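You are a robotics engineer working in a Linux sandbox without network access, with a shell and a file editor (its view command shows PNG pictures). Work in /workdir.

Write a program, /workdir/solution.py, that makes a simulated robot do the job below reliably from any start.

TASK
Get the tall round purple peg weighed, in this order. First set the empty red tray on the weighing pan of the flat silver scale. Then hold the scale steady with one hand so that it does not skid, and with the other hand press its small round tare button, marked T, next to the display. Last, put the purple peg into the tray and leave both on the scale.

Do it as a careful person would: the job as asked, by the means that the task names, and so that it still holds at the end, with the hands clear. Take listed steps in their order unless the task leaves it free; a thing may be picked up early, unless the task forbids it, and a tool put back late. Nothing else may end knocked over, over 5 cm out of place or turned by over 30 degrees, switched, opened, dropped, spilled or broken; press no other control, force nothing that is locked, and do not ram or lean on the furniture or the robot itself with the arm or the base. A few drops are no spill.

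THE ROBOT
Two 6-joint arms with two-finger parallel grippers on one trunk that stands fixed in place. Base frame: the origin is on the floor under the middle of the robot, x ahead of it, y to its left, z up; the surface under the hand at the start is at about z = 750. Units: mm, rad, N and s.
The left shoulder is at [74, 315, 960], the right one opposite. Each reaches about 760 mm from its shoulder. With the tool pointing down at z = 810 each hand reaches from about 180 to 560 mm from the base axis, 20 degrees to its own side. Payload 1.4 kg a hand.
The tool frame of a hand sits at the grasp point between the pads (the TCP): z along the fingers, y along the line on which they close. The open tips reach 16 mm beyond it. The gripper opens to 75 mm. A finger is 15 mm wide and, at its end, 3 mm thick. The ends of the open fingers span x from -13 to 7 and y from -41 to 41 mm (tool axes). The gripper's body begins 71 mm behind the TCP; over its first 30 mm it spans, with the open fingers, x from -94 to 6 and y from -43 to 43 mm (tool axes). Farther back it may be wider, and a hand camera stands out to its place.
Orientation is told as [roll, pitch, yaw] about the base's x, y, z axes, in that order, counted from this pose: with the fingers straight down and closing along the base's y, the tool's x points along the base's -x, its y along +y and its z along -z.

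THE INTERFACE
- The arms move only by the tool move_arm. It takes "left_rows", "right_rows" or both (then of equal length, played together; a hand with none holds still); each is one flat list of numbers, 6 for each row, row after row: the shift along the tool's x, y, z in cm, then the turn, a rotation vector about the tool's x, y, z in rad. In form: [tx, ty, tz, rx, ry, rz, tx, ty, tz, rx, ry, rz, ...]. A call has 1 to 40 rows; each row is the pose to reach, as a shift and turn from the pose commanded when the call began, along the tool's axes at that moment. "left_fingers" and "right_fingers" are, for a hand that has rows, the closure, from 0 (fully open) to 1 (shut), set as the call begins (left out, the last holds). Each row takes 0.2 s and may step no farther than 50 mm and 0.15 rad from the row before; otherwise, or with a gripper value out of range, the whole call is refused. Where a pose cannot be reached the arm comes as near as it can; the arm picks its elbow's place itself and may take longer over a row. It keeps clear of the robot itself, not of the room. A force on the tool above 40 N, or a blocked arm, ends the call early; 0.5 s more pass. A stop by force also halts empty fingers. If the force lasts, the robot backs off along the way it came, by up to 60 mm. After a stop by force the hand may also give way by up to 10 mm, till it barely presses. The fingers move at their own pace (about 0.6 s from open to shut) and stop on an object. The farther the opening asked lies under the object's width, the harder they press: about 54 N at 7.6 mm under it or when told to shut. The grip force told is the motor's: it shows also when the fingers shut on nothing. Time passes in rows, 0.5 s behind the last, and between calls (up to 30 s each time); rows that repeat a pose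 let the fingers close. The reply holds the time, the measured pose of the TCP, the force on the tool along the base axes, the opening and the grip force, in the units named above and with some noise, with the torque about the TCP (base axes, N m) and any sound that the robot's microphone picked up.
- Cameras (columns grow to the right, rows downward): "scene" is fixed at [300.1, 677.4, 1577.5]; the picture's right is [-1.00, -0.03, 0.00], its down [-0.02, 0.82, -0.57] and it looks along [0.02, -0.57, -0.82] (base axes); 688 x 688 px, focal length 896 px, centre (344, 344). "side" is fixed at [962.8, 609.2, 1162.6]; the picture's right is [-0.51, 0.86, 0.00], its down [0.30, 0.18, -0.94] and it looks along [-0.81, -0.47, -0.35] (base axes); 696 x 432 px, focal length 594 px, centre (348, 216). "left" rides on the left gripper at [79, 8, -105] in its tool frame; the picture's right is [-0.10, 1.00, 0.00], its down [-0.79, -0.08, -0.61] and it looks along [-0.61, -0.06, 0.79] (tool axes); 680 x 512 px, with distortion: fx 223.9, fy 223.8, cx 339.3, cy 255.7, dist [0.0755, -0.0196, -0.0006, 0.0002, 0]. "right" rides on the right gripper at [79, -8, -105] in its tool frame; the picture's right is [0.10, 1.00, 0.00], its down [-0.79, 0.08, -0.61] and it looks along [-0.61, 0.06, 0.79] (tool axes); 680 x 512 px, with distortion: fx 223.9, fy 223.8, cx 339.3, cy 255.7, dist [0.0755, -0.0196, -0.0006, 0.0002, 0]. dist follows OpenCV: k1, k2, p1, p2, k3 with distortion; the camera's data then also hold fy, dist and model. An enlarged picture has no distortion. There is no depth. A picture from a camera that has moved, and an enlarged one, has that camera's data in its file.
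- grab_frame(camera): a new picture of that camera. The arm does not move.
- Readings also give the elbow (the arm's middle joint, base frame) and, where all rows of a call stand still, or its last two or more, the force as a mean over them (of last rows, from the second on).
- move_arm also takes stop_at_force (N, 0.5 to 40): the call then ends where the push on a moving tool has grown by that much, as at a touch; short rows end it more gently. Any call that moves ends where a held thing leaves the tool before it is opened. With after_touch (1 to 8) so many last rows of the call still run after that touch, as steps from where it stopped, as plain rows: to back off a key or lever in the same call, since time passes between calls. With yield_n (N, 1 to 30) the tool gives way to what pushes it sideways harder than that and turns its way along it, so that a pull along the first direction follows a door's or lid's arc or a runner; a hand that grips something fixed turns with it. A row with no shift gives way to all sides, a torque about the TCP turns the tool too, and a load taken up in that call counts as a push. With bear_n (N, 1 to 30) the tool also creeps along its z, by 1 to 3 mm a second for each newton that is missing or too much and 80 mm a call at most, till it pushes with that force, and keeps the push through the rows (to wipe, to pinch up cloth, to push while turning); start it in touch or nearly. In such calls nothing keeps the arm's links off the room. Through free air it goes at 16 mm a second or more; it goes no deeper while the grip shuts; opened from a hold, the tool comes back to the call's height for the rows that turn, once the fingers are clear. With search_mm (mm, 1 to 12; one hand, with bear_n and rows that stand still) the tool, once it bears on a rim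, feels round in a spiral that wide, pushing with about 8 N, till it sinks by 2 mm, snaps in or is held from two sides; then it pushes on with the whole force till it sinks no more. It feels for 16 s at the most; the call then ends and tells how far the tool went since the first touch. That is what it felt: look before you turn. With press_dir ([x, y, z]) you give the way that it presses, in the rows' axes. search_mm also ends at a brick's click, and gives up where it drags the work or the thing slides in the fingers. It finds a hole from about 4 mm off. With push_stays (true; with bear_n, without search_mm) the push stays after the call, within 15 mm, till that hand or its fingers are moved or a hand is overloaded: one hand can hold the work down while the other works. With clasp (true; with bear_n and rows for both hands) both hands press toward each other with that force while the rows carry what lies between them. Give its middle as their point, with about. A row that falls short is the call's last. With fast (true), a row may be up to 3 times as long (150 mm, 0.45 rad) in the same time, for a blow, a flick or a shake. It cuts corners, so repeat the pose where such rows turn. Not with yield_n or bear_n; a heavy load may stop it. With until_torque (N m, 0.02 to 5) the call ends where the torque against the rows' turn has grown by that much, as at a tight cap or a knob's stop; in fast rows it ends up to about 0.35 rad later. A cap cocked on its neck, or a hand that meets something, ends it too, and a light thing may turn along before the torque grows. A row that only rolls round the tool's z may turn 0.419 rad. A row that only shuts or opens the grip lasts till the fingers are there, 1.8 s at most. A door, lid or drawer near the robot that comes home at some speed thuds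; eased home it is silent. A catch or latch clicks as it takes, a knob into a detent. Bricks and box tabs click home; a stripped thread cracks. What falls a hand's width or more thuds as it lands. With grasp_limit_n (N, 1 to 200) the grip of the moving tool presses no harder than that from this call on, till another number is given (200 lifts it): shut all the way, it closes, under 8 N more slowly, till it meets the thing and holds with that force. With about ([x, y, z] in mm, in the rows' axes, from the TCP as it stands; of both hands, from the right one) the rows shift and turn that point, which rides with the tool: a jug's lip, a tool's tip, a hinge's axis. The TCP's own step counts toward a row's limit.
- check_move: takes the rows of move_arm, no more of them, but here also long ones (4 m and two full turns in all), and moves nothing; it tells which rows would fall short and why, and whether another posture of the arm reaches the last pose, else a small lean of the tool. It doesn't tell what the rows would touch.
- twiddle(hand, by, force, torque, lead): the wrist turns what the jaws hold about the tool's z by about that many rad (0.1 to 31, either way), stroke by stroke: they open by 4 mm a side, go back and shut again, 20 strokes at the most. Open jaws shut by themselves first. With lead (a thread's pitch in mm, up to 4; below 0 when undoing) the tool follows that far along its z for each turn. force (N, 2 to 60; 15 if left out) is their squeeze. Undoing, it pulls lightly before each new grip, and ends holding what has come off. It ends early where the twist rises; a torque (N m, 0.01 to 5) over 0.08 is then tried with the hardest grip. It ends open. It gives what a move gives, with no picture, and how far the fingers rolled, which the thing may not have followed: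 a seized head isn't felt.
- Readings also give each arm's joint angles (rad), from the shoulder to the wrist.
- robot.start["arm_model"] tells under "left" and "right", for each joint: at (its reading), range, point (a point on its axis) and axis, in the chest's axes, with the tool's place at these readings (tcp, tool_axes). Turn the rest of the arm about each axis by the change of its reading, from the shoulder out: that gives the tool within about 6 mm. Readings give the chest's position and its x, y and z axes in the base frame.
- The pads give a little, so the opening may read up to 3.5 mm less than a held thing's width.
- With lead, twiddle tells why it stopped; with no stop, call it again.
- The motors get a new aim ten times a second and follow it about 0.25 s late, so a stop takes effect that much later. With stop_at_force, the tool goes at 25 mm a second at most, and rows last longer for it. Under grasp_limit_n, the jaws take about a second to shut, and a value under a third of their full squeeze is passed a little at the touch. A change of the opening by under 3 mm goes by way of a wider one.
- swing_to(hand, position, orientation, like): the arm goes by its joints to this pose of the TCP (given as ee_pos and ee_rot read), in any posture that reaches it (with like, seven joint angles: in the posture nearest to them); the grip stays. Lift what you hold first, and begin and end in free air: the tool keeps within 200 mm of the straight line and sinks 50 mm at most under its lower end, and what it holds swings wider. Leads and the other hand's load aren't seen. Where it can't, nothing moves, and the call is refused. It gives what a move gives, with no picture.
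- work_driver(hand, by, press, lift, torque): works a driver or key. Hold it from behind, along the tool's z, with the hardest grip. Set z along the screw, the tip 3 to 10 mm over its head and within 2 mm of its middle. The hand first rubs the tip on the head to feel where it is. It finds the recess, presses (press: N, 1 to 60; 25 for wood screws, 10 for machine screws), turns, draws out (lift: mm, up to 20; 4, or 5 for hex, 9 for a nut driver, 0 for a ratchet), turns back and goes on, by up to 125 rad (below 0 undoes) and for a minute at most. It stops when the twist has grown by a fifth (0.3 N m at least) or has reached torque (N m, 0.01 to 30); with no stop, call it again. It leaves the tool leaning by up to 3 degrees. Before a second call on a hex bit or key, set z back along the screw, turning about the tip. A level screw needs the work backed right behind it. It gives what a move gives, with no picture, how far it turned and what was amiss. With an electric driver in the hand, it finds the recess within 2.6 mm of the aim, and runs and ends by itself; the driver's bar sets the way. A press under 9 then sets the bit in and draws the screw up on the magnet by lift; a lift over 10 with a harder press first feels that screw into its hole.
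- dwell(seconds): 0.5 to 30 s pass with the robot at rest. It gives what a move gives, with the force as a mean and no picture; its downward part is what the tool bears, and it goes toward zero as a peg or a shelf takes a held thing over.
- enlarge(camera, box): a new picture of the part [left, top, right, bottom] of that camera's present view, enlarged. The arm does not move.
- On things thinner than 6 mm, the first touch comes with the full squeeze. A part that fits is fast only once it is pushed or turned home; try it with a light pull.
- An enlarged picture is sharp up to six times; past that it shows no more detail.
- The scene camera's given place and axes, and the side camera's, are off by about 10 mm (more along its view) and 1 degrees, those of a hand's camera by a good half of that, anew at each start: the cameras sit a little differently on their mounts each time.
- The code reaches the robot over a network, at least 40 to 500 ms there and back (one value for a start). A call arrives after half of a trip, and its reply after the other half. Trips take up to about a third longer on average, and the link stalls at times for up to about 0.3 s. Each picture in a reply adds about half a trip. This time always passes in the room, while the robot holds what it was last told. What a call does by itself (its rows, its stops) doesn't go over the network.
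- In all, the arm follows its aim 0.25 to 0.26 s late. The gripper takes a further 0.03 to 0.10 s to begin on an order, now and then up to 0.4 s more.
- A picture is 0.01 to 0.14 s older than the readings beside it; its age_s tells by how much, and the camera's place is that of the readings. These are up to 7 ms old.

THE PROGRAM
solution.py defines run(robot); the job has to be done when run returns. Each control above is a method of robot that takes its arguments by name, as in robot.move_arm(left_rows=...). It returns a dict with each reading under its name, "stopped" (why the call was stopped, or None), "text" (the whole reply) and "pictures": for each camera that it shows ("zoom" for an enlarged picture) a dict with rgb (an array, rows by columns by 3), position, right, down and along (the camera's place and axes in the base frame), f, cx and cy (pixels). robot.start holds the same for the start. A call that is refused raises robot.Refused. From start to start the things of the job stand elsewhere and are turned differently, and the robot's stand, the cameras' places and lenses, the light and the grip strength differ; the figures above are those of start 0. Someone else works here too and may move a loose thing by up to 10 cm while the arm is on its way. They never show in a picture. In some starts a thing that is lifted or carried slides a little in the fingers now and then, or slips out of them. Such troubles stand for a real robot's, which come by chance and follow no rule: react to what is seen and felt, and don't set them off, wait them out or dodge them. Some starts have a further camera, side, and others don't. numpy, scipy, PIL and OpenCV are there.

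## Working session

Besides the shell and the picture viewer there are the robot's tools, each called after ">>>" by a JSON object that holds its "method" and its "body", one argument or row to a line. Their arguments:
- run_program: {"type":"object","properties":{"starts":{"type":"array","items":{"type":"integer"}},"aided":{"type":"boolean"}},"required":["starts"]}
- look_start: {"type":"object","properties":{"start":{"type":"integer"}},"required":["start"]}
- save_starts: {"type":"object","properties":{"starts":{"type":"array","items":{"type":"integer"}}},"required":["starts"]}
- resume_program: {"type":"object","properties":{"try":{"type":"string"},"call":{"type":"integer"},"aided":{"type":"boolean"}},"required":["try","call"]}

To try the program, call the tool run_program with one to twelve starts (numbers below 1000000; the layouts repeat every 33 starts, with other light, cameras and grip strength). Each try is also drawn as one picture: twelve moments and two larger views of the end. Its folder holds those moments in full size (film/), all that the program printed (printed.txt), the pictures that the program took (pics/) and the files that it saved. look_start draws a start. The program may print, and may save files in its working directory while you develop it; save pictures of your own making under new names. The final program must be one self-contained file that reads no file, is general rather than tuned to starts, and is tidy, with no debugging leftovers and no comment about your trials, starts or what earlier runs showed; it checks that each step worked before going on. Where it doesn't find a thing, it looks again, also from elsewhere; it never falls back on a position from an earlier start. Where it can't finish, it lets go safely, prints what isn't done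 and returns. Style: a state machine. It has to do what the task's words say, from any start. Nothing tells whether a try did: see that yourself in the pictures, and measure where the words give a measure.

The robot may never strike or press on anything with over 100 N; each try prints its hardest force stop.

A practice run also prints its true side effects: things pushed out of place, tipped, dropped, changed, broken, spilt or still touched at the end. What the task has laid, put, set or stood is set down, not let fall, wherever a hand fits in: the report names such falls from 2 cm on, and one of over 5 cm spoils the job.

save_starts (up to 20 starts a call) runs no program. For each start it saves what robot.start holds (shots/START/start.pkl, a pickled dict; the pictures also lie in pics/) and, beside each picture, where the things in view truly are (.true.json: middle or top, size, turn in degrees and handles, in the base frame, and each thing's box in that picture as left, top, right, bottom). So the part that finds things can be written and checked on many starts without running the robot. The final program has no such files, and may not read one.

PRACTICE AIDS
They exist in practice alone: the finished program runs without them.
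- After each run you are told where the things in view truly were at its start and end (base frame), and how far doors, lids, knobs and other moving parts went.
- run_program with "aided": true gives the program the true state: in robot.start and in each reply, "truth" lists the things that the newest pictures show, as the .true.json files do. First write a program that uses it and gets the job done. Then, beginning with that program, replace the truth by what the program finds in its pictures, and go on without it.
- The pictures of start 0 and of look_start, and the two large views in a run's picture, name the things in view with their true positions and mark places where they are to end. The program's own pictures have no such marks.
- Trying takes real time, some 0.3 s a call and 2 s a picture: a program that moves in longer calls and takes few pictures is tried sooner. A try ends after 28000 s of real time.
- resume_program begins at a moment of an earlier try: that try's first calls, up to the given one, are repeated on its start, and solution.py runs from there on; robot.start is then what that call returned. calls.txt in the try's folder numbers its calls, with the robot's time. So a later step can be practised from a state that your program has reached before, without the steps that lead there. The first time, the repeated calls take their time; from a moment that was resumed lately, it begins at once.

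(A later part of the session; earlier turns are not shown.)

>>> {"method": "run_program", "body": {
  "starts": [216,218,226,227,208,224,200,211,205,219,203,229]
}}

```text
start 216: the program ran to its end; ended at 115 s after 97 calls; force stops 0; side effects: none; picture: runs/020_start216/film.png
truly, at the start (base frame, mm): sorting tray middle [482.0, 293.0, 764.0], turned 13.0 degrees; bench scale pan top [372.0, 13.0, 768.0], turned -100.0 degrees; bench scale middle [354.0, 16.0, 759.0], turned -100.0 degrees; bench scale tare button middle [260.0, -23.0, 769.0], slid to -0.0 (shut 0.0, open 2.0); thick peg middle [194.0, -165.0, 785.0], turned 67.0 degrees; cube middle [296.0, -363.0, 762.0], turned -26.0 degrees; measuring beaker middle [710.0, 350.0, 800.0], turned -90.0 degrees; sponge middle [590.0, 510.0, 766.0]
truly, at the end (base frame, mm): sorting tray middle [373.0, 12.0, 782.0], turned -100.0 degrees; bench scale pan top [372.0, 13.0, 768.0], turned -100.0 degrees; bench scale middle [354.0, 16.0, 759.0], turned -100.0 degrees; bench scale tare button middle [260.0, -24.0, 769.0], slid to -0.0 (shut 0.0, open 2.0); thick peg middle [377.0, 15.0, 807.0], turned 23.0 degrees; cube middle [296.0, -363.0, 762.0], turned -26.0 degrees; cube middle [345.0, -483.0, 797.0], turned -44.0 degrees; plain wooden block middle [345.0, -477.0, 767.0], turned -63.0 degrees; cube middle [225.0, -461.0, 762.0], turned -82.0 degrees; cube middle [266.0, -518.0, 762.0], turned -64.0 degrees; cube middle [351.0, -569.0, 787.0], turned -56.0 degrees; cube middle [471.0, -493.0, 762.0], turned -28.0 degrees; cube middle [316.0, -571.0, 762.0], turned -90.0 degrees; cube middle [350.0, -570.0, 762.0], turned -60.0 degrees; plain wooden block middle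 [462.0, -552.0, 767.0], turned -61.0 degrees; cube middle [535.0, -509.0, 762.0], turned -26.0 degrees
truly, parts that move: bench scale tare button slides from 0 (shut) to 2 (open) mm: -0 at the start, -0 to 2 on the way, -0 at the end; dial turns from 0 (shut) to 355 (open) degrees: 0 at the start, 0 to 0 on the way, 0 at the end
Done: the peg is in the tray on the tared scale.

start 218: the program ran to its end; ended at 137 s after 91 calls; force stops 0; side effects: none; picture: runs/020_start218/film.png
truly, at the start (base frame, mm): sorting tray middle [406.0, 258.0, 764.0], turned -140.0 degrees; bench scale pan top [315.0, -18.0, 768.0], turned -112.0 degrees; bench scale middle [298.0, -11.0, 759.0], turned -112.0 degrees; bench scale tare button middle [198.0, -29.0, 769.0], slid to -0.0 (shut 0.0, open 2.0); thick peg middle [308.0, -247.0, 785.0], turned -52.0 degrees; cube middle [296.0, -363.0, 762.0], turned -26.0 degrees; cube middle [345.0, -483.0, 797.0], turned -44.0 degrees; cube middle [225.0, -460.0, 762.0], turned -82.0 degrees; plain wooden block middle [345.0, -477.0, 767.0], turned -63.0 degrees; sponge middle [590.0, 510.0, 766.0]; measuring beaker middle [710.0, 350.0, 800.0], turned -90.0 degrees
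truly, at the end (base frame, mm): sorting tray middle [320.0, -20.0, 782.0], turned 68.0 degrees; bench scale pan top [315.0, -18.0, 768.0], turned -112.0 degrees; bench scale middle [298.0, -11.0, 759.0], turned -112.0 degrees; bench scale tare button middle [198.0, -30.0, 769.0], slid to -0.0 (shut 0.0, open 2.0); thick peg middle [322.0, -21.0, 807.0], turned -51.0 degrees; cube middle [296.0, -363.0, 762.0], turned -26.0 degrees; cube middle [345.0, -483.0, 797.0], turned -44.0 degrees; plain wooden block middle [345.0, -477.0, 767.0], turned -63.0 degrees; cube middle [225.0, -460.0, 762.0], turned -82.0 degrees; cube middle [267.0, -518.0, 762.0], turned -63.0 degrees; cube middle [351.0, -569.0, 787.0], turned -56.0 degrees; cube middle [471.0, -493.0, 762.0], turned -28.0 degrees; cube middle [316.0, -571.0, 762.0], turned -90.0 degrees; cube middle [350.0, -570.0, 762.0], turned -60.0 degrees; plain wooden block middle [462.0, -552.0, 767.0], turned -61.0 degrees; cube middle [207.0, -611.0, 762.0], turned -105.0 degrees
truly, parts that move: bench scale tare button slides from 0 (shut) to 2 (open) mm: -0 at the start, -0 to 2 on the way, -0 at the end
Done: the peg is in the tray on the tared scale.

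start 226: the program ran to its end; ended at 113 s after 94 calls; force stops 0; side effects: none; picture: runs/020_start226/film.png
truly, at the start (base frame, mm): sorting tray middle [549.0, 210.0, 764.0], turned 106.0 degrees; bench scale pan top [311.0, -18.0, 768.0], turned -90.0 degrees; bench scale middle [293.0, -18.0, 759.0], turned -90.0 degrees; bench scale tare button middle [207.0, -74.0, 769.0], slid to -0.0 (shut 0.0, open 2.0); thick peg middle [304.0, -188.0, 785.0], turned -4.0 degrees; dial middle [320.0, 620.0, 798.0], turned to 0.0 degrees (shut 0.0, open 355.0); kitchen timer middle [320.0, 620.0, 767.0], turned -80.0 degrees; cube middle [346.0, -413.0, 762.0], turned -26.0 degrees; small spray bottle trigger middle [610.0, 649.0, 930.0], turned to -0.0 degrees (shut 0.0, open 20.0); small spray bottle middle [620.0, 620.0, 862.0], turned -70.0 degrees
truly, at the end (base frame, mm): sorting tray middle [311.0, -20.0, 782.0], turned 90.0 degrees; bench scale pan top [311.0, -18.0, 768.0], turned -89.0 degrees; bench scale middle [293.0, -18.0, 759.0], turned -89.0 degrees; bench scale tare button middle [207.0, -74.0, 769.0], slid to -0.0 (shut 0.0, open 2.0); thick peg middle [312.0, -22.0, 807.0], turned -5.0 degrees; cube middle [346.0, -413.0, 762.0], turned -26.0 degrees; cube middle [275.0, -510.0, 762.0], turned -82.0 degrees; cube middle [395.0, -533.0, 797.0], turned -44.0 degrees; plain wooden block middle [395.0, -527.0, 767.0], turned -63.0 degrees; cube middle [317.0, -568.0, 762.0], turned -63.0 degrees; dial middle [320.0, 620.0, 798.0], turned to 0.0 degrees (shut 0.0, open 355.0); kitchen timer middle [320.0, 620.0, 767.0], turned -80.0 degrees; cube middle [401.0, -619.0, 787.0], turned -56.0 degrees; cube middle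 [366.0, -621.0, 762.0], turned -90.0 degrees; cube middle [400.0, -620.0, 762.0], turned -60.0 degrees; cube middle [521.0, -543.0, 762.0], turned -28.0 degrees
truly, parts that move: bench scale tare button slides from 0 (shut) to 2 (open) mm: -0 at the start, -0 to 1.8 on the way, -0 at the end; dial turns from 0 (shut) to 355 (open) degrees: 0 at the start, 0 to 0 on the way, 0 at the end; small spray bottle trigger turns from 0 (shut) to 20 (open) degrees: -0 at the start, -0 to -0 on the way, -0 at the end
Done: the peg is in the tray on the tared scale.

start 227: the program ran to its end; ended at 115 s after 91 calls; force stops 0; side effects: none; picture: runs/020_start227/film.png
truly, at the start (base frame, mm): sorting tray middle [538.0, 172.0, 764.0], turned -169.0 degrees; bench scale pan top [569.0, -60.0, 768.0], turned -75.0 degrees; bench scale middle [552.0, -65.0, 759.0], turned -75.0 degrees; bench scale tare button middle [484.0, -141.0, 769.0], slid to -0.0 (shut 0.0, open 2.0); thick peg middle [258.0, -289.0, 785.0], turned 86.0 degrees; dial middle [320.0, 620.0, 798.0], turned to 0.0 degrees (shut 0.0, open 355.0); kitchen timer middle [320.0, 620.0, 767.0], turned -80.0 degrees; cube middle [346.0, -413.0, 762.0], turned -26.0 degrees; small spray bottle middle [620.0, 620.0, 862.0], turned -70.0 degrees; cube middle [275.0, -511.0, 762.0], turned -82.0 degrees; sponge middle [640.0, 460.0, 766.0]
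truly, at the end (base frame, mm): sorting tray middle [571.0, -58.0, 782.0], turned 105.0 degrees; bench scale pan top [569.0, -60.0, 768.0], turned -75.0 degrees; bench scale middle [552.0, -65.0, 759.0], turned -75.0 degrees; bench scale tare button middle [484.0, -141.0, 769.0], slid to -0.0 (shut 0.0, open 2.0); thick peg middle [577.0, -56.0, 807.0], turned 42.0 degrees; cube middle [346.0, -413.0, 762.0], turned -26.0 degrees; cube middle [275.0, -511.0, 762.0], turned -82.0 degrees; cube middle [395.0, -533.0, 797.0], turned -44.0 degrees; plain wooden block middle [395.0, -527.0, 767.0], turned -63.0 degrees; cube middle [316.0, -568.0, 762.0], turned -64.0 degrees; dial middle [320.0, 620.0, 798.0], turned to 0.0 degrees (shut 0.0, open 355.0); kitchen timer middle [320.0, 620.0, 767.0], turned -80.0 degrees; cube middle [401.0, -619.0, 787.0], turned -56.0 degrees; cube middle [366.0, -621.0, 762.0], turned -90.0 degrees; cube middle [521.0, -543.0, 762.0], turned -28.0 degrees; cube middle [400.0, -620.0, 762.0], turned -60.0 degrees
truly, parts that move: bench scale tare button slides from 0 (shut) to 2 (open) mm: -0 at the start, -0 to 2 on the way, -0 at the end; dial turns from 0 (shut) to 355 (open) degrees: 0 at the start, 0 to 0 on the way, 0 at the end; small spray bottle trigger turns from 0 (shut) to 20 (open) degrees: -0 at the start, -0 to -0 on the way, -0 at the end
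Done: the peg is in the tray on the tared scale.

start 208: the program ran to its end; ended at 129 s after 98 calls; force stops 0; side effects: none; picture: runs/020_start208/film.png
truly, at the start (base frame, mm): sorting tray middle [604.0, 281.0, 764.0], turned 17.0 degrees; bench scale pan top [468.0, 17.0, 768.0], turned -51.0 degrees; bench scale middle [454.0, 6.0, 759.0], turned -51.0 degrees; bench scale tare button middle [422.0, -91.0, 769.0], slid to -0.0 (shut 0.0, open 2.0); thick peg middle [422.0, -229.0, 785.0], turned 88.0 degrees; dial middle [320.0, 670.0, 798.0], turned to 0.0 degrees (shut 0.0, open 355.0); kitchen timer middle [320.0, 670.0, 767.0], turned -80.0 degrees; cube middle [346.0, -363.0, 762.0], turned -26.0 degrees; small spray bottle trigger middle [610.0, 699.0, 930.0], turned to -0.0 degrees (shut 0.0, open 20.0); cube middle [275.0, -461.0, 762.0], turned -82.0 degrees; small spray bottle middle [620.0, 670.0, 862.0], turned -70.0 degrees; sponge middle [640.0, 510.0, 766.0]
truly, at the end (base frame, mm): sorting tray middle [466.0, 23.0, 782.0], turned -50.0 degrees; bench scale pan top [468.0, 17.0, 768.0], turned -51.0 degrees; bench scale middle [454.0, 6.0, 759.0], turned -51.0 degrees; bench scale tare button middle [423.0, -91.0, 769.0], slid to -0.0 (shut 0.0, open 2.0); thick peg middle [469.0, 26.0, 807.0], turned 86.0 degrees; cube middle [346.0, -363.0, 762.0], turned -26.0 degrees; cube middle [275.0, -461.0, 762.0], turned -82.0 degrees; cube middle [395.0, -483.0, 797.0], turned -44.0 degrees; plain wooden block middle [395.0, -477.0, 767.0], turned -63.0 degrees; cube middle [316.0, -518.0, 762.0], turned -64.0 degrees; cube middle [401.0, -569.0, 787.0], turned -56.0 degrees; cube middle [366.0, -571.0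, 762.0], turned -90.0 degrees; cube middle [400.0, -570.0, 762.0], turned -60.0 degrees; cube middle [521.0, -493.0, 762.0], turned -28.0 degrees; cube middle [257.0, -612.0, 762.0], turned -105.0 degrees; plain wooden block middle [512.0, -552.0, 767.0], turned -61.0 degrees
truly, parts that move: bench scale tare button slides from 0 (shut) to 2 (open) mm: -0 at the start, -0 to 2 on the way, -0 at the end; dial turns from 0 (shut) to 355 (open) degrees: 0 at the start, 0 to 0 on the way, 0 at the end; small spray bottle trigger turns from 0 (shut) to 20 (open) degrees: -0 at the start, -0 to -0 on the way, -0 at the end
Done: the peg is in the tray on the tared scale.

start 224: the program ran to its end; ended at 144 s after 100 calls; force stops 0; side effects: none; picture: runs/020_start224/film.png
truly, at the start (base frame, mm): sorting tray middle [507.0, 259.0, 764.0], turned 37.0 degrees; bench scale pan top [495.0, -116.0, 768.0], turned -104.0 degrees; bench scale middle [478.0, -111.0, 759.0], turned -104.0 degrees; bench scale tare button middle [381.0, -143.0, 769.0], slid to -0.0 (shut 0.0, open 2.0); thick peg middle [290.0, -326.0, 785.0], turned -56.0 degrees; dial middle [320.0, 620.0, 798.0], turned to 0.0 degrees (shut 0.0, open 355.0); kitchen timer middle [320.0, 620.0, 767.0], turned -80.0 degrees; cube middle [346.0, -413.0, 762.0], turned -26.0 degrees; small spray bottle trigger middle [610.0, 649.0, 930.0], turned to -0.0 degrees (shut 0.0, open 20.0); small spray bottle middle [620.0, 620.0, 862.0], turned -70.0 degrees; cube middle [275.0, -511.0, 762.0], turned -82.0 degrees; sponge middle [640.0, 460.0, 766.0]; cube middle [395.0, -533.0, 797.0], turned -44.0 degrees; plain wooden block middle [395.0, -527.0, 767.0], turned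 -63.0 degrees
truly, at the end (base frame, mm): sorting tray middle [497.0, -114.0, 782.0], turned -104.0 degrees; bench scale pan top [495.0, -116.0, 768.0], turned -104.0 degrees; bench scale middle [478.0, -111.0, 759.0], turned -104.0 degrees; bench scale tare button middle [381.0, -143.0, 769.0], slid to -0.0 (shut 0.0, open 2.0); thick peg middle [500.0, -114.0, 807.0], turned -56.0 degrees; cube middle [346.0, -413.0, 762.0], turned -26.0 degrees; cube middle [275.0, -511.0, 762.0], turned -82.0 degrees; cube middle [395.0, -533.0, 797.0], turned -44.0 degrees; plain wooden block middle [395.0, -527.0, 767.0], turned -63.0 degrees; cube middle [316.0, -568.0, 762.0], turned -64.0 degrees; dial middle [320.0, 620.0, 798.0], turned to 0.0 degrees (shut 0.0, open 355.0); kitchen timer middle [320.0, 620.0, 767.0], turned -80.0 degrees; cube middle [401.0, -619.0, 787.0], turned -56.0 degrees; cube middle [366.0, -621.0, 762.0], turned -90.0 degrees; cube middle [400.0, -620.0, 762.0], turned -60.0 degrees; cube middle [521.0, -543.0, 762.0], turned -28.0 degrees
truly, parts that move: bench scale tare button slides from 0 (shut) to 2 (open) mm: -0 at the start, -0 to 2 on the way, -0 at the end; dial turns from 0 (shut) to 355 (open) degrees: 0 at the start, 0 to 0 on the way, 0 at the end; small spray bottle trigger turns from 0 (shut) to 20 (open) degrees: -0 at the start, -0 to -0 on the way, -0 at the end
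Done: the peg is in the tray on the tared scale.

start 200: the program ran to its end; ended at 121 s after 94 calls; force stops 0; side effects: none; picture: runs/020_start200/film.png
truly, at the start (base frame, mm): sorting tray middle [376.0, 301.0, 764.0], turned -102.0 degrees; bench scale pan top [505.0, 67.0, 768.0], turned -64.0 degrees; bench scale middle [489.0, 59.0, 759.0], turned -64.0 degrees; bench scale tare button middle [436.0, -28.0, 769.0], slid to -0.0 (shut 0.0, open 2.0); thick peg middle [382.0, -182.0, 785.0], turned 41.0 degrees; cube middle [346.0, -363.0, 762.0], turned -26.0 degrees
truly, at the end (base frame, mm): sorting tray middle [512.0, 69.0, 782.0], turned -64.0 degrees; bench scale pan top [505.0, 67.0, 768.0], turned -64.0 degrees; bench scale middle [489.0, 59.0, 759.0], turned -64.0 degrees; bench scale tare button middle [436.0, -29.0, 769.0], slid to -0.0 (shut 0.0, open 2.0); thick peg middle [513.0, 77.0, 807.0], turned 41.0 degrees; cube middle [346.0, -363.0, 762.0], turned -26.0 degrees; cube middle [275.0, -461.0, 762.0], turned -82.0 degrees; cube middle [395.0, -483.0, 797.0], turned -44.0 degrees; plain wooden block middle [395.0, -477.0, 767.0], turned -63.0 degrees; cube middle [316.0, -518.0, 762.0], turned -64.0 degrees; cube middle [401.0, -569.0, 787.0], turned -56.0 degrees; cube middle [366.0, -571.0, 762.0], turned -90.0 degrees; cube middle [400.0, -570.0, 762.0], turned -60.0 degrees; cube middle [521.0, -493.0, 762.0], turned -28.0 degrees; cube middle [257.0, -612.0, 762.0], turned -105.0 degrees; plain wooden block middle [512.0, -552.0, 767.0], turned -61.0 degrees
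truly, parts that move: bench scale tare button slides from 0 (shut) to 2 (open) mm: -0 at the start, -0 to 2 on the way, -0 at the end; dial turns from 0 (shut) to 355 (open) degrees: 0 at the start, 0 to 0 on the way, 0 at the end
Done: the peg is in the tray on the tared scale.

start 211: the program ran to its end; ended at 131 s after 99 calls; force stops 0; side effects: none; picture: runs/020_start211/film.png
truly, at the start (base frame, mm): sorting tray middle [562.0, 397.0, 764.0], turned -2.0 degrees; bench scale pan top [358.0, 151.0, 768.0], turned -63.0 degrees; bench scale middle [342.0, 143.0, 759.0], turned -63.0 degrees; bench scale tare button middle [290.0, 55.0, 769.0], slid to -0.0 (shut 0.0, open 2.0); thick peg middle [367.0, -127.0, 785.0], turned -47.0 degrees; dial middle [320.0, 720.0, 798.0], turned to 0.0 degrees (shut 0.0, open 355.0); kitchen timer middle [320.0, 720.0, 767.0], turned -80.0 degrees; cube middle [346.0, -313.0, 762.0], turned -26.0 degrees
truly, at the end (base frame, mm): sorting tray middle [359.0, 152.0, 782.0], turned -63.0 degrees; bench scale pan top [358.0, 151.0, 768.0], turned -63.0 degrees; bench scale middle [342.0, 143.0, 759.0], turned -63.0 degrees; bench scale tare button middle [290.0, 55.0, 769.0], slid to -0.0 (shut 0.0, open 2.0); thick peg middle [363.0, 157.0, 807.0], turned -47.0 degrees; cube middle [346.0, -313.0, 762.0], turned -26.0 degrees; cube middle [275.0, -411.0, 762.0], turned -82.0 degrees; cube middle [395.0, -433.0, 797.0], turned -44.0 degrees; plain wooden block middle [395.0, -427.0, 767.0], turned -63.0 degrees; cube middle [316.0, -468.0, 762.0], turned -64.0 degrees; cube middle [401.0, -519.0, 787.0], turned -56.0 degrees; cube middle [366.0, -521.0, 762.0], turned -90.0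 degrees; cube middle [400.0, -520.0, 762.0], turned -60.0 degrees; cube middle [257.0, -562.0, 762.0], turned -105.0 degrees; cube middle [521.0, -443.0, 762.0], turned -28.0 degrees; white cylinder cap middle [465.0, -611.0, 977.0], turned -70.0 degrees
truly, parts that move: bench scale tare button slides from 0 (shut) to 2 (open) mm: -0 at the start, -0 to 2 on the way, -0 at the end; dial turns from 0 (shut) to 355 (open) degrees: 0 at the start, 0 to 0 on the way, 0 at the end
Done: the peg is in the tray on the tared scale.

start 205: the program ran to its end; ended at 187 s after 127 calls; force stops 0; side effects: none; picture: runs/020_start205/film.png
truly, at the start (base frame, mm): sorting tray middle [396.0, 166.0, 764.0], turned 174.0 degrees; bench scale pan top [344.0, -21.0, 768.0], turned -96.0 degrees; bench scale middle [326.0, -19.0, 759.0], turned -96.0 degrees; bench scale tare button middle [235.0, -65.0, 769.0], slid to -0.0 (shut 0.0, open 2.0); thick peg middle [383.0, -179.0, 785.0], turned -5.0 degrees; dial middle [270.0, 620.0, 798.0], turned to 0.0 degrees (shut 0.0, open 355.0); kitchen timer middle [270.0, 620.0, 767.0], turned -80.0 degrees; cube middle [296.0, -413.0, 762.0], turned -26.0 degrees; small spray bottle middle [570.0, 620.0, 862.0], turned -70.0 degrees; sponge middle [590.0, 460.0, 766.0]
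truly, at the end (base frame, mm): sorting tray middle [345.0, -24.0, 782.0], turned 84.0 degrees; bench scale pan top [344.0, -21.0, 768.0], turned -96.0 degrees; bench scale middle [326.0, -19.0, 759.0], turned -96.0 degrees; bench scale tare button middle [235.0, -65.0, 769.0], slid to -0.0 (shut 0.0, open 2.0); thick peg middle [346.0, -23.0, 807.0], turned -5.0 degrees; cube middle [296.0, -413.0, 762.0], turned -26.0 degrees; cube middle [345.0, -533.0, 797.0], turned -44.0 degrees; cube middle [225.0, -510.0, 762.0], turned -82.0 degrees; plain wooden block middle [345.0, -527.0, 767.0], turned -63.0 degrees; cube middle [267.0, -568.0, 762.0], turned -63.0 degrees; dial middle [270.0, 620.0, 798.0], turned to 0.0 degrees (shut 0.0, open 355.0); cube middle [471.0, -543.0, 762.0], turned -28.0 degrees; cube middle [351.0, -619.0, 787.0], turned -56.0 degrees; kitchen timer middle [270.0, 620.0, 767.0], turned -80.0 degrees; cube middle [316.0, -621.0, 762.0], turned -90.0 degrees; cube middle [350.0, -620.0, 762.0], turned -60.0 degrees
truly, parts that move: bench scale tare button slides from 0 (shut) to 2 (open) mm: -0 at the start, -0 to 2 on the way, -0 at the end; dial turns from 0 (shut) to 355 (open) degrees: 0 at the start, 0 to 0 on the way, 0 at the end; small spray bottle trigger turns from 0 (shut) to 20 (open) degrees: -0 at the start, -0 to -0 on the way, -0 at the end
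press_tare: the right hand does not see the scale
Done: the peg is in the tray on the tared scale.

start 219: the program ran to its end; ended at 142 s after 93 calls; force stops 0; side effects: none; picture: runs/020_start219/film.png
truly, at the start (base frame, mm): sorting tray middle [430.0, 274.0, 764.0], turned -125.0 degrees; bench scale pan top [330.0, 18.0, 768.0], turned -100.0 degrees; bench scale middle [312.0, 21.0, 759.0], turned -100.0 degrees; bench scale tare button middle [218.0, -19.0, 769.0], slid to -0.0 (shut 0.0, open 2.0); thick peg middle [309.0, -198.0, 785.0], turned 18.0 degrees; cube middle [296.0, -363.0, 762.0], turned -26.0 degrees
truly, at the end (base frame, mm): sorting tray middle [330.0, 17.0, 782.0], turned 80.0 degrees; bench scale pan top [330.0, 18.0, 768.0], turned -100.0 degrees; bench scale middle [312.0, 21.0, 759.0], turned -100.0 degrees; bench scale tare button middle [218.0, -19.0, 769.0], slid to -0.0 (shut 0.0, open 2.0); thick peg middle [331.0, 16.0, 807.0], turned 18.0 degrees; cube middle [296.0, -363.0, 762.0], turned -26.0 degrees; cube middle [345.0, -483.0, 797.0], turned -44.0 degrees; plain wooden block middle [345.0, -477.0, 767.0], turned -63.0 degrees; cube middle [225.0, -461.0, 762.0], turned -82.0 degrees; cube middle [266.0, -518.0, 762.0], turned -64.0 degrees; cube middle [351.0, -569.0, 787.0], turned -56.0 degrees; cube middle [471.0, -493.0, 762.0], turned -28.0 degrees; cube middle [316.0, -571.0, 762.0], turned -90.0 degrees; cube middle [350.0, -570.0, 762.0], turned -60.0 degrees; plain wooden block middle [462.0, -552.0, 767.0], turned -61.0 degrees; cube middle [207.0, -612.0, 762.0], turned -105.0 degrees
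truly, parts that move: bench scale tare button slides from 0 (shut) to 2 (open) mm: -0 at the start, -0 to 2 on the way, -0 at the end; dial turns from 0 (shut) to 355 (open) degrees: 0 at the start, 0 to 0 on the way, 0 at the end
Done: the peg is in the tray on the tared scale.

start 203: the program ran to its end; ended at 115 s after 91 calls; force stops 0; side effects: none; picture: runs/020_start203/film.png
truly, at the start (base frame, mm): sorting tray middle [344.0, 288.0, 764.0], turned -2.0 degrees; bench scale pan top [360.0, 50.0, 768.0], turned -100.0 degrees; bench scale middle [342.0, 53.0, 759.0], turned -100.0 degrees; bench scale tare button middle [248.0, 14.0, 769.0], slid to -0.0 (shut 0.0, open 2.0); thick peg middle [253.0, -192.0, 785.0], turned 44.0 degrees; cube middle [296.0, -313.0, 762.0], turned -26.0 degrees; cube middle [225.0, -410.0, 762.0], turned -82.0 degrees; measuring beaker middle [710.0, 400.0, 800.0], turned -90.0 degrees; cube middle [345.0, -433.0, 797.0], turned -44.0 degrees; sponge middle [590.0, 560.0, 766.0]; plain wooden block middle [345.0, -427.0, 767.0], turned -63.0 degrees
truly, at the end (base frame, mm): sorting tray middle [360.0, 50.0, 782.0], turned -101.0 degrees; bench scale pan top [360.0, 50.0, 768.0], turned -100.0 degrees; bench scale middle [342.0, 53.0, 759.0], turned -100.0 degrees; bench scale tare button middle [248.0, 13.0, 769.0], slid to -0.0 (shut 0.0, open 2.0); thick peg middle [364.0, 53.0, 807.0], turned 44.0 degrees; cube middle [345.0, -433.0, 797.0], turned -44.0 degrees; cube middle [296.0, -313.0, 762.0], turned -26.0 degrees; plain wooden block middle [345.0, -427.0, 767.0], turned -63.0 degrees; cube middle [225.0, -410.0, 762.0], turned -82.0 degrees; cube middle [267.0, -468.0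, 762.0], turned -63.0 degrees; cube middle [351.0, -519.0, 787.0], turned -56.0 degrees; cube middle [316.0, -521.0, 762.0], turned -90.0 degrees; cube middle [350.0, -520.0, 762.0], turned -60.0 degrees; cube middle [471.0, -443.0, 762.0], turned -28.0 degrees; plain wooden block middle [462.0, -502.0, 767.0], turned -61.0 degrees; white cylinder cap middle [415.0, -611.0, 977.0], turned -70.0 degrees
truly, parts that move: bench scale tare button slides from 0 (shut) to 2 (open) mm: -0 at the start, -0 to 2 on the way, -0 at the end; dial turns from 0 (shut) to 355 (open) degrees: 0 at the start, 0 to 0 on the way, 0 at the end
Done: the peg is in the tray on the tared scale.

start 229: the program ran to its end; ended at 132 s after 101 calls; force stops 0; side effects: none; picture: runs/020_start229/film.png
truly, at the start (base frame, mm): sorting tray middle [582.0, 195.0, 764.0], turned 95.0 degrees; bench scale pan top [405.0, -64.0, 768.0], turned -57.0 degrees; bench scale middle [390.0, -74.0, 759.0], turned -57.0 degrees; bench scale tare button middle [348.0, -167.0, 769.0], slid to -0.0 (shut 0.0, open 2.0); thick peg middle [415.0, -282.0, 785.0], turned 15.0 degrees; dial middle [270.0, 620.0, 798.0], turned to 0.0 degrees (shut 0.0, open 355.0); kitchen timer middle [270.0, 620.0, 767.0], turned -80.0 degrees; cube middle [296.0, -413.0, 762.0], turned -26.0 degrees; small spray bottle middle [570.0, 620.0, 862.0], turned -70.0 degrees; sponge middle [590.0, 460.0, 766.0]; cube middle [345.0, -533.0, 797.0], turned -44.0 degrees; cube middle [225.0, -511.0, 762.0], turned -82.0 degrees; plain wooden block middle [345.0, -527.0, 767.0], turned -63.0 degrees
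truly, at the end (base frame, mm): sorting tray middle [404.0, -64.0, 782.0], turned 123.0 degrees; bench scale pan top [405.0, -64.0, 768.0], turned -57.0 degrees; bench scale middle [390.0, -74.0, 759.0], turned -57.0 degrees; bench scale tare button middle [349.0, -168.0, 769.0], slid to -0.0 (shut 0.0, open 2.0); thick peg middle [409.0, -61.0, 807.0], turned 14.0 degrees; cube middle [296.0, -413.0, 762.0], turned -26.0 degrees; cube middle [345.0, -533.0, 797.0], turned -44.0 degrees; cube middle [225.0, -511.0, 762.0], turned -82.0 degrees; plain wooden block middle [345.0, -527.0, 767.0], turned -63.0 degrees; cube middle [266.0, -568.0, 762.0], turned -64.0 degrees; cube middle [471.0, -543.0, 762.0], turned -28.0 degrees; cube middle [351.0, -619.0, 787.0], turned -56.0 degrees; cube middle [316.0, -621.0, 762.0], turned -90.0 degrees; cube middle [350.0, -620.0, 762.0], turned -60.0 degrees; plain wooden block middle [462.0, -602.0, 767.0], turned -61.0 degrees; sponge middle [590.0, 460.0, 766.0]
truly, parts that move: bench scale tare button slides from 0 (shut) to 2 (open) mm: -0 at the start, -0 to 2 on the way, -0 at the end; dial turns from 0 (shut) to 355 (open) degrees: 0 at the start, 0 to 0 on the way, 0 at the end; small spray bottle trigger turns from 0 (shut) to 20 (open) degrees: -0 at the start, -0 to -0 on the way, -0 at the end
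grasp_tray: the tray is somewhere else
Done: the peg is in the tray on the tared scale.
```

```bash
cd /workdir; ls runs/020_start216/pics | tail -8; ls runs/020_start216/pics | wc -l; cat > dev/final_sheet.py <<'E'
import glob,sys,re,cv2,numpy as np,os
rows=[]
for d in sorted(glob.glob(f'/workdir/runs/{sys.argv[1]}_*')):
    calls=[l.split() for l in open(d+'/calls.txt')]
    pics=sorted(glob.glob(d+'/pics/*.png'))
    rows.append((d.split('start')[1],pics,calls))
L=[]
for s,pics,calls in rows:
    im=cv2.resize(cv2.imread(pics[-1]),(450,338),interpolation=cv2.INTER_AREA); cv2.putText(im,s+' '+os.path.basename(pics[-1]),(5,22),0,0.7,(0,255,255),2); L.append(im)
while len(L)%4: L.append(L[0]*0)
cv2.imwrite('/workdir/dev/m.png',np.vstack([np.hstack(L[i:i+4]) for i in range(0,len(L),4)]))
E
python3 dev/final_sheet.py 020; sed -n 30,75p runs/020_start216/calls.txt | tr '\n' ';'
```

```text
103_right.json
103_right.png
112_right.json
112_right.png
113_right.json
113_right.png
114_zoom.json
114_zoom.png
84
30 31.5 s move_arm;31 33.3 s move_arm;32 34.6 s move_arm;33 35.8 s move_arm;34 40.4 s move_arm;35 42.6 s move_arm;36 42.6 s grab_frame;37 44.6 s move_arm;38 46.2 s move_arm;39 47.2 s move_arm;40 47.2 s grab_frame;41 48.5 s move_arm;42 48.5 s grab_frame;43 50.7 s move_arm;44 50.8 s grab_frame;45 53.4 s move_arm;46 56.6 s move_arm;47 58.2 s move_arm;48 59.1 s move_arm;49 59.2 s grab_frame;50 60.5 s move_arm;51 60.5 s grab_frame;52 61.6 s move_arm;53 61.6 s grab_frame;54 63.9 s move_arm;55 63.9 s grab_frame;56 65.2 s move_arm;57 65.2 s grab_frame;58 67.7 s move_arm;59 68.8 s move_arm;60 70.4 s dwell;61 71.8 s move_arm;62 71.8 s grab_frame;63 72.0 s enlarge;64 73.6 s move_arm;65 76.2 s move_arm;66 77.8 s move_arm;67 79.1 s move_arm;68 81.7 s move_arm;69 83.3 s move_arm;70 84.2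 s move_arm;71 84.3 s grab_frame;72 85.7 s move_arm;73 85.8 s grab_frame;74 86.8 s move_arm;75 86.9 s grab_frame;
```

View /workdir/dev/m.png

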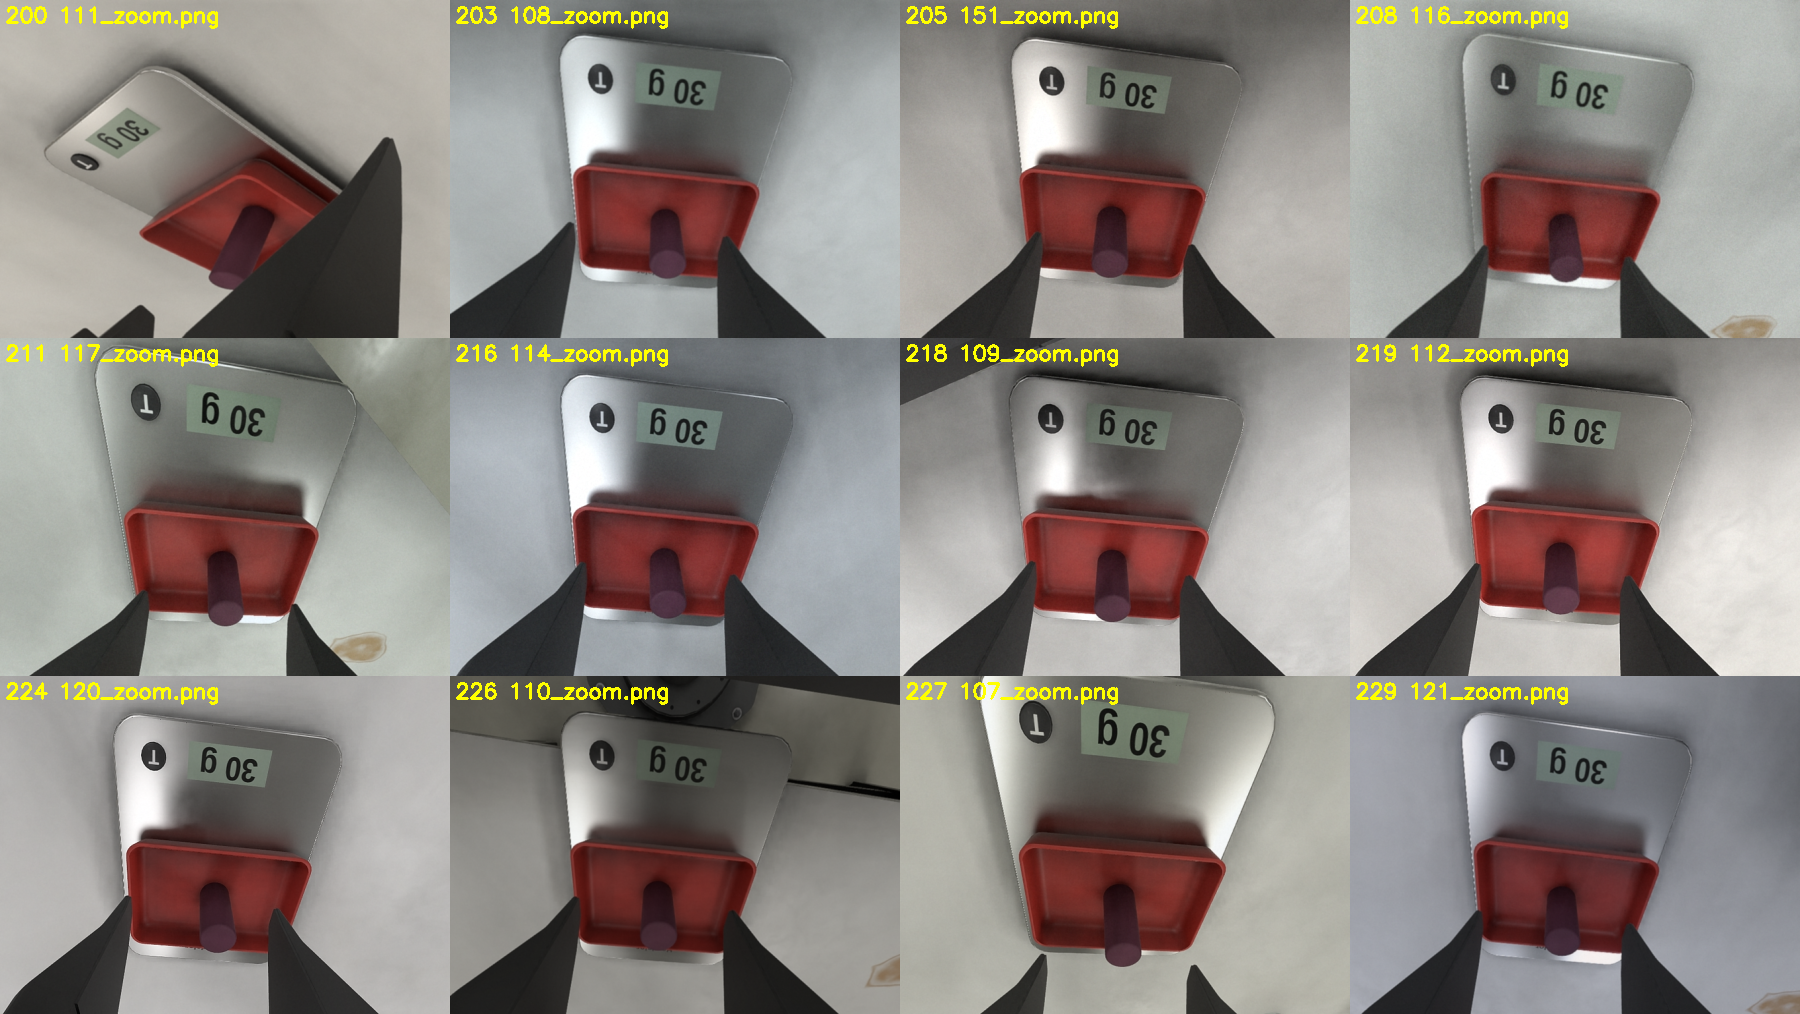

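View /workdir/runs/020_start205/film.png

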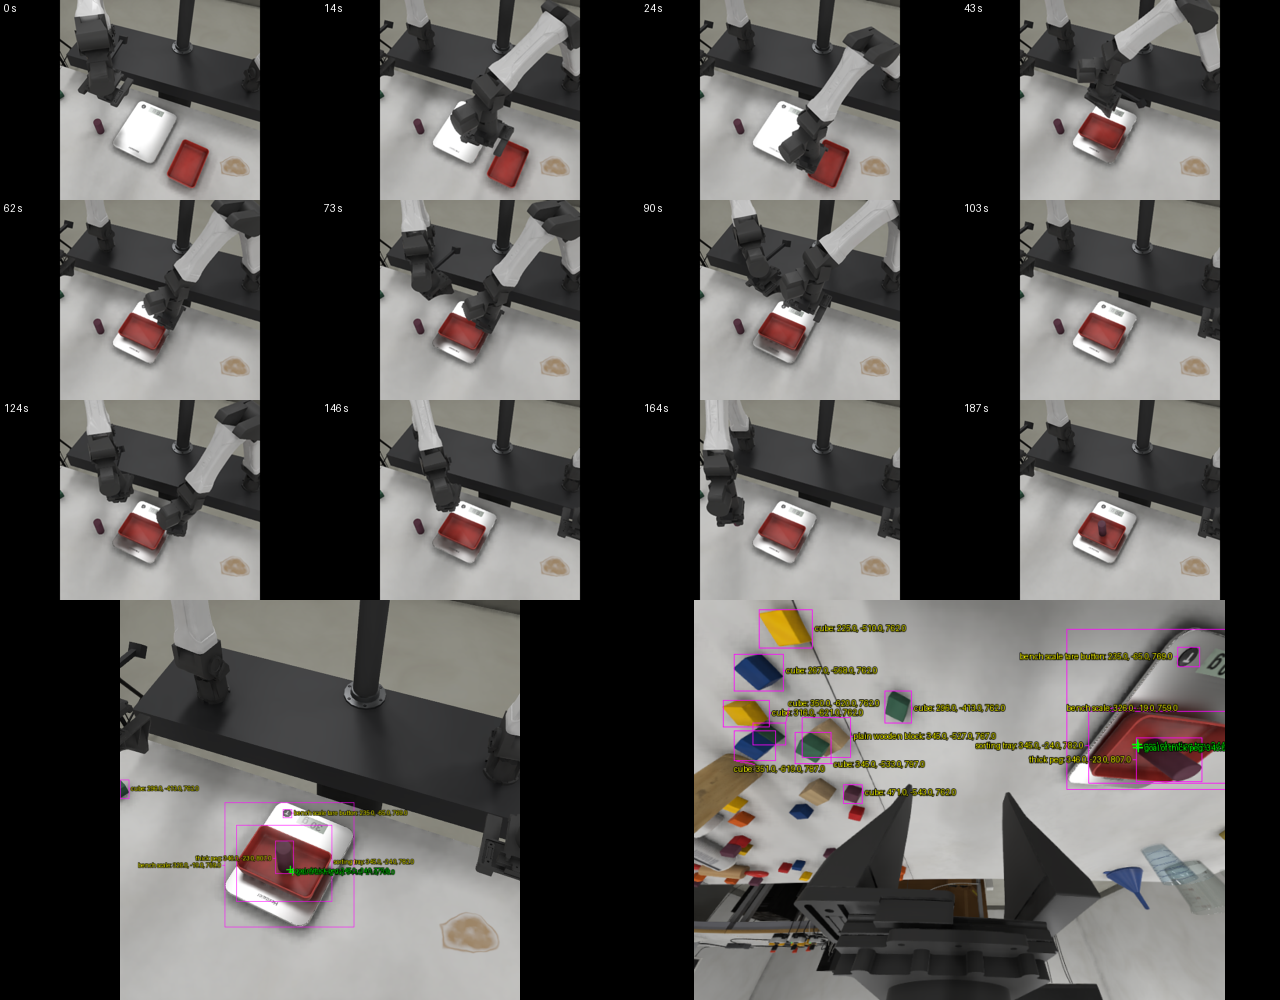

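```bash
cd /workdir; ls runs/020_start216/pics/*.png | xargs -n1 basename | tr '\n' ' '; echo; grep -E "grab|enlarge|dwell" runs/020_start216/calls.txt | awk '{printf "%s%s ",$1,substr($4,1,1)}'; echo; cat > dev/press_sheet.py <<'E'
import glob,sys,cv2,numpy as np,os
L=[]
def add(p,t):
    im=cv2.imread(p)[40:400,100:580]; im=cv2.resize(im,(450,338),interpolation=cv2.INTER_AREA); cv2.putText(im,t+' '+os.path.basename(p),(5,22),0,0.7,(0,255,255),2); L.append(im)
for d in sorted(glob.glob(f'/workdir/runs/{sys.argv[1]}_*')):
    calls=[l.split() for l in open(d+'/calls.txt')]
    pics=[p for p in sorted(glob.glob(d+'/pics/*.png')) if not os.path.basename(p).startswith('000')]
    pc=[int(c[0]) for c in calls if c[3] in('grab_frame','enlarge')]
    assert len(pc)==len(pics),(d,len(pc),len(pics))
    dw=[int(c[0]) for c in calls if c[3]=='dwell'][0]
    add(pics[sum(n<dw for n in pc)-1],d.split('start')[1])
while len(L)%4: L.append(L[0]*0)
cv2.imwrite('/workdir/dev/m.png',np.vstack([np.hstack(L[i:i+4]) for i in range(0,len(L),4)]))
E
python3 dev/press_sheet.py 020 && echo ok; ls runs/020_start205/pics/*.png | xargs -n1 basename | tr '\n' ' '
```

```text
000_left.png 000_right.png 000_scene.png 000_side.png 003_zoom.png 004_zoom.png 005_left.png 007_right.png 008_scene.png 009_side.png 010_zoom.png 011_zoom.png 012_zoom.png 017_left.png 019_left.png 022_left.png 026_left.png 029_left.png 031_left.png 033_left.png 042_left.png 047_left.png 049_left.png 051_left.png 058_right.png 060_right.png 062_right.png 064_right.png 067_right.png 073_right.png 074_zoom.png 084_right.png 086_right.png 089_right.png 091_right.png 093_right.png 098_right.png 101_right.png 103_right.png 112_right.png 113_right.png 114_zoom.png 
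3e 4e 5g 6g 7g 8g 9e 10e 11e 15g 17g 19g 23g 25g 27g 29g 36g 40g 42g 44g 49g 51g 53g 55g 57g 60d 62g 63e 71g 73g 75g 77g 79g 83g 85g 87g 94g 95g 96e 
ok
000_left.png 000_right.png 000_scene.png 000_side.png 003_zoom.png 005_zoom.png 006_left.png 007_right.png 008_scene.png 009_side.png 010_zoom.png 011_zoom.png 012_zoom.png 017_left.png 020_left.png 022_left.png 027_left.png 030_left.png 032_left.png 034_left.png 044_left.png 049_left.png 051_left.png 054_left.png 056_left.png 063_right.png 065_right.png 068_right.png 075_left.png 076_right.png 077_scene.png 078_side.png 079_zoom.png 080_zoom.png 081_zoom.png 085_right.png 092_left.png 094_left.png 096_left.png 102_right.png 105_right.png 107_right.png 109_right.png 116_right.png 117_zoom.png 126_right.png 129_right.png 131_right.png 136_right.png 138_right.png 140_right.png 142_right.png 149_right.png 150_right.png 151_zoom.png 
```

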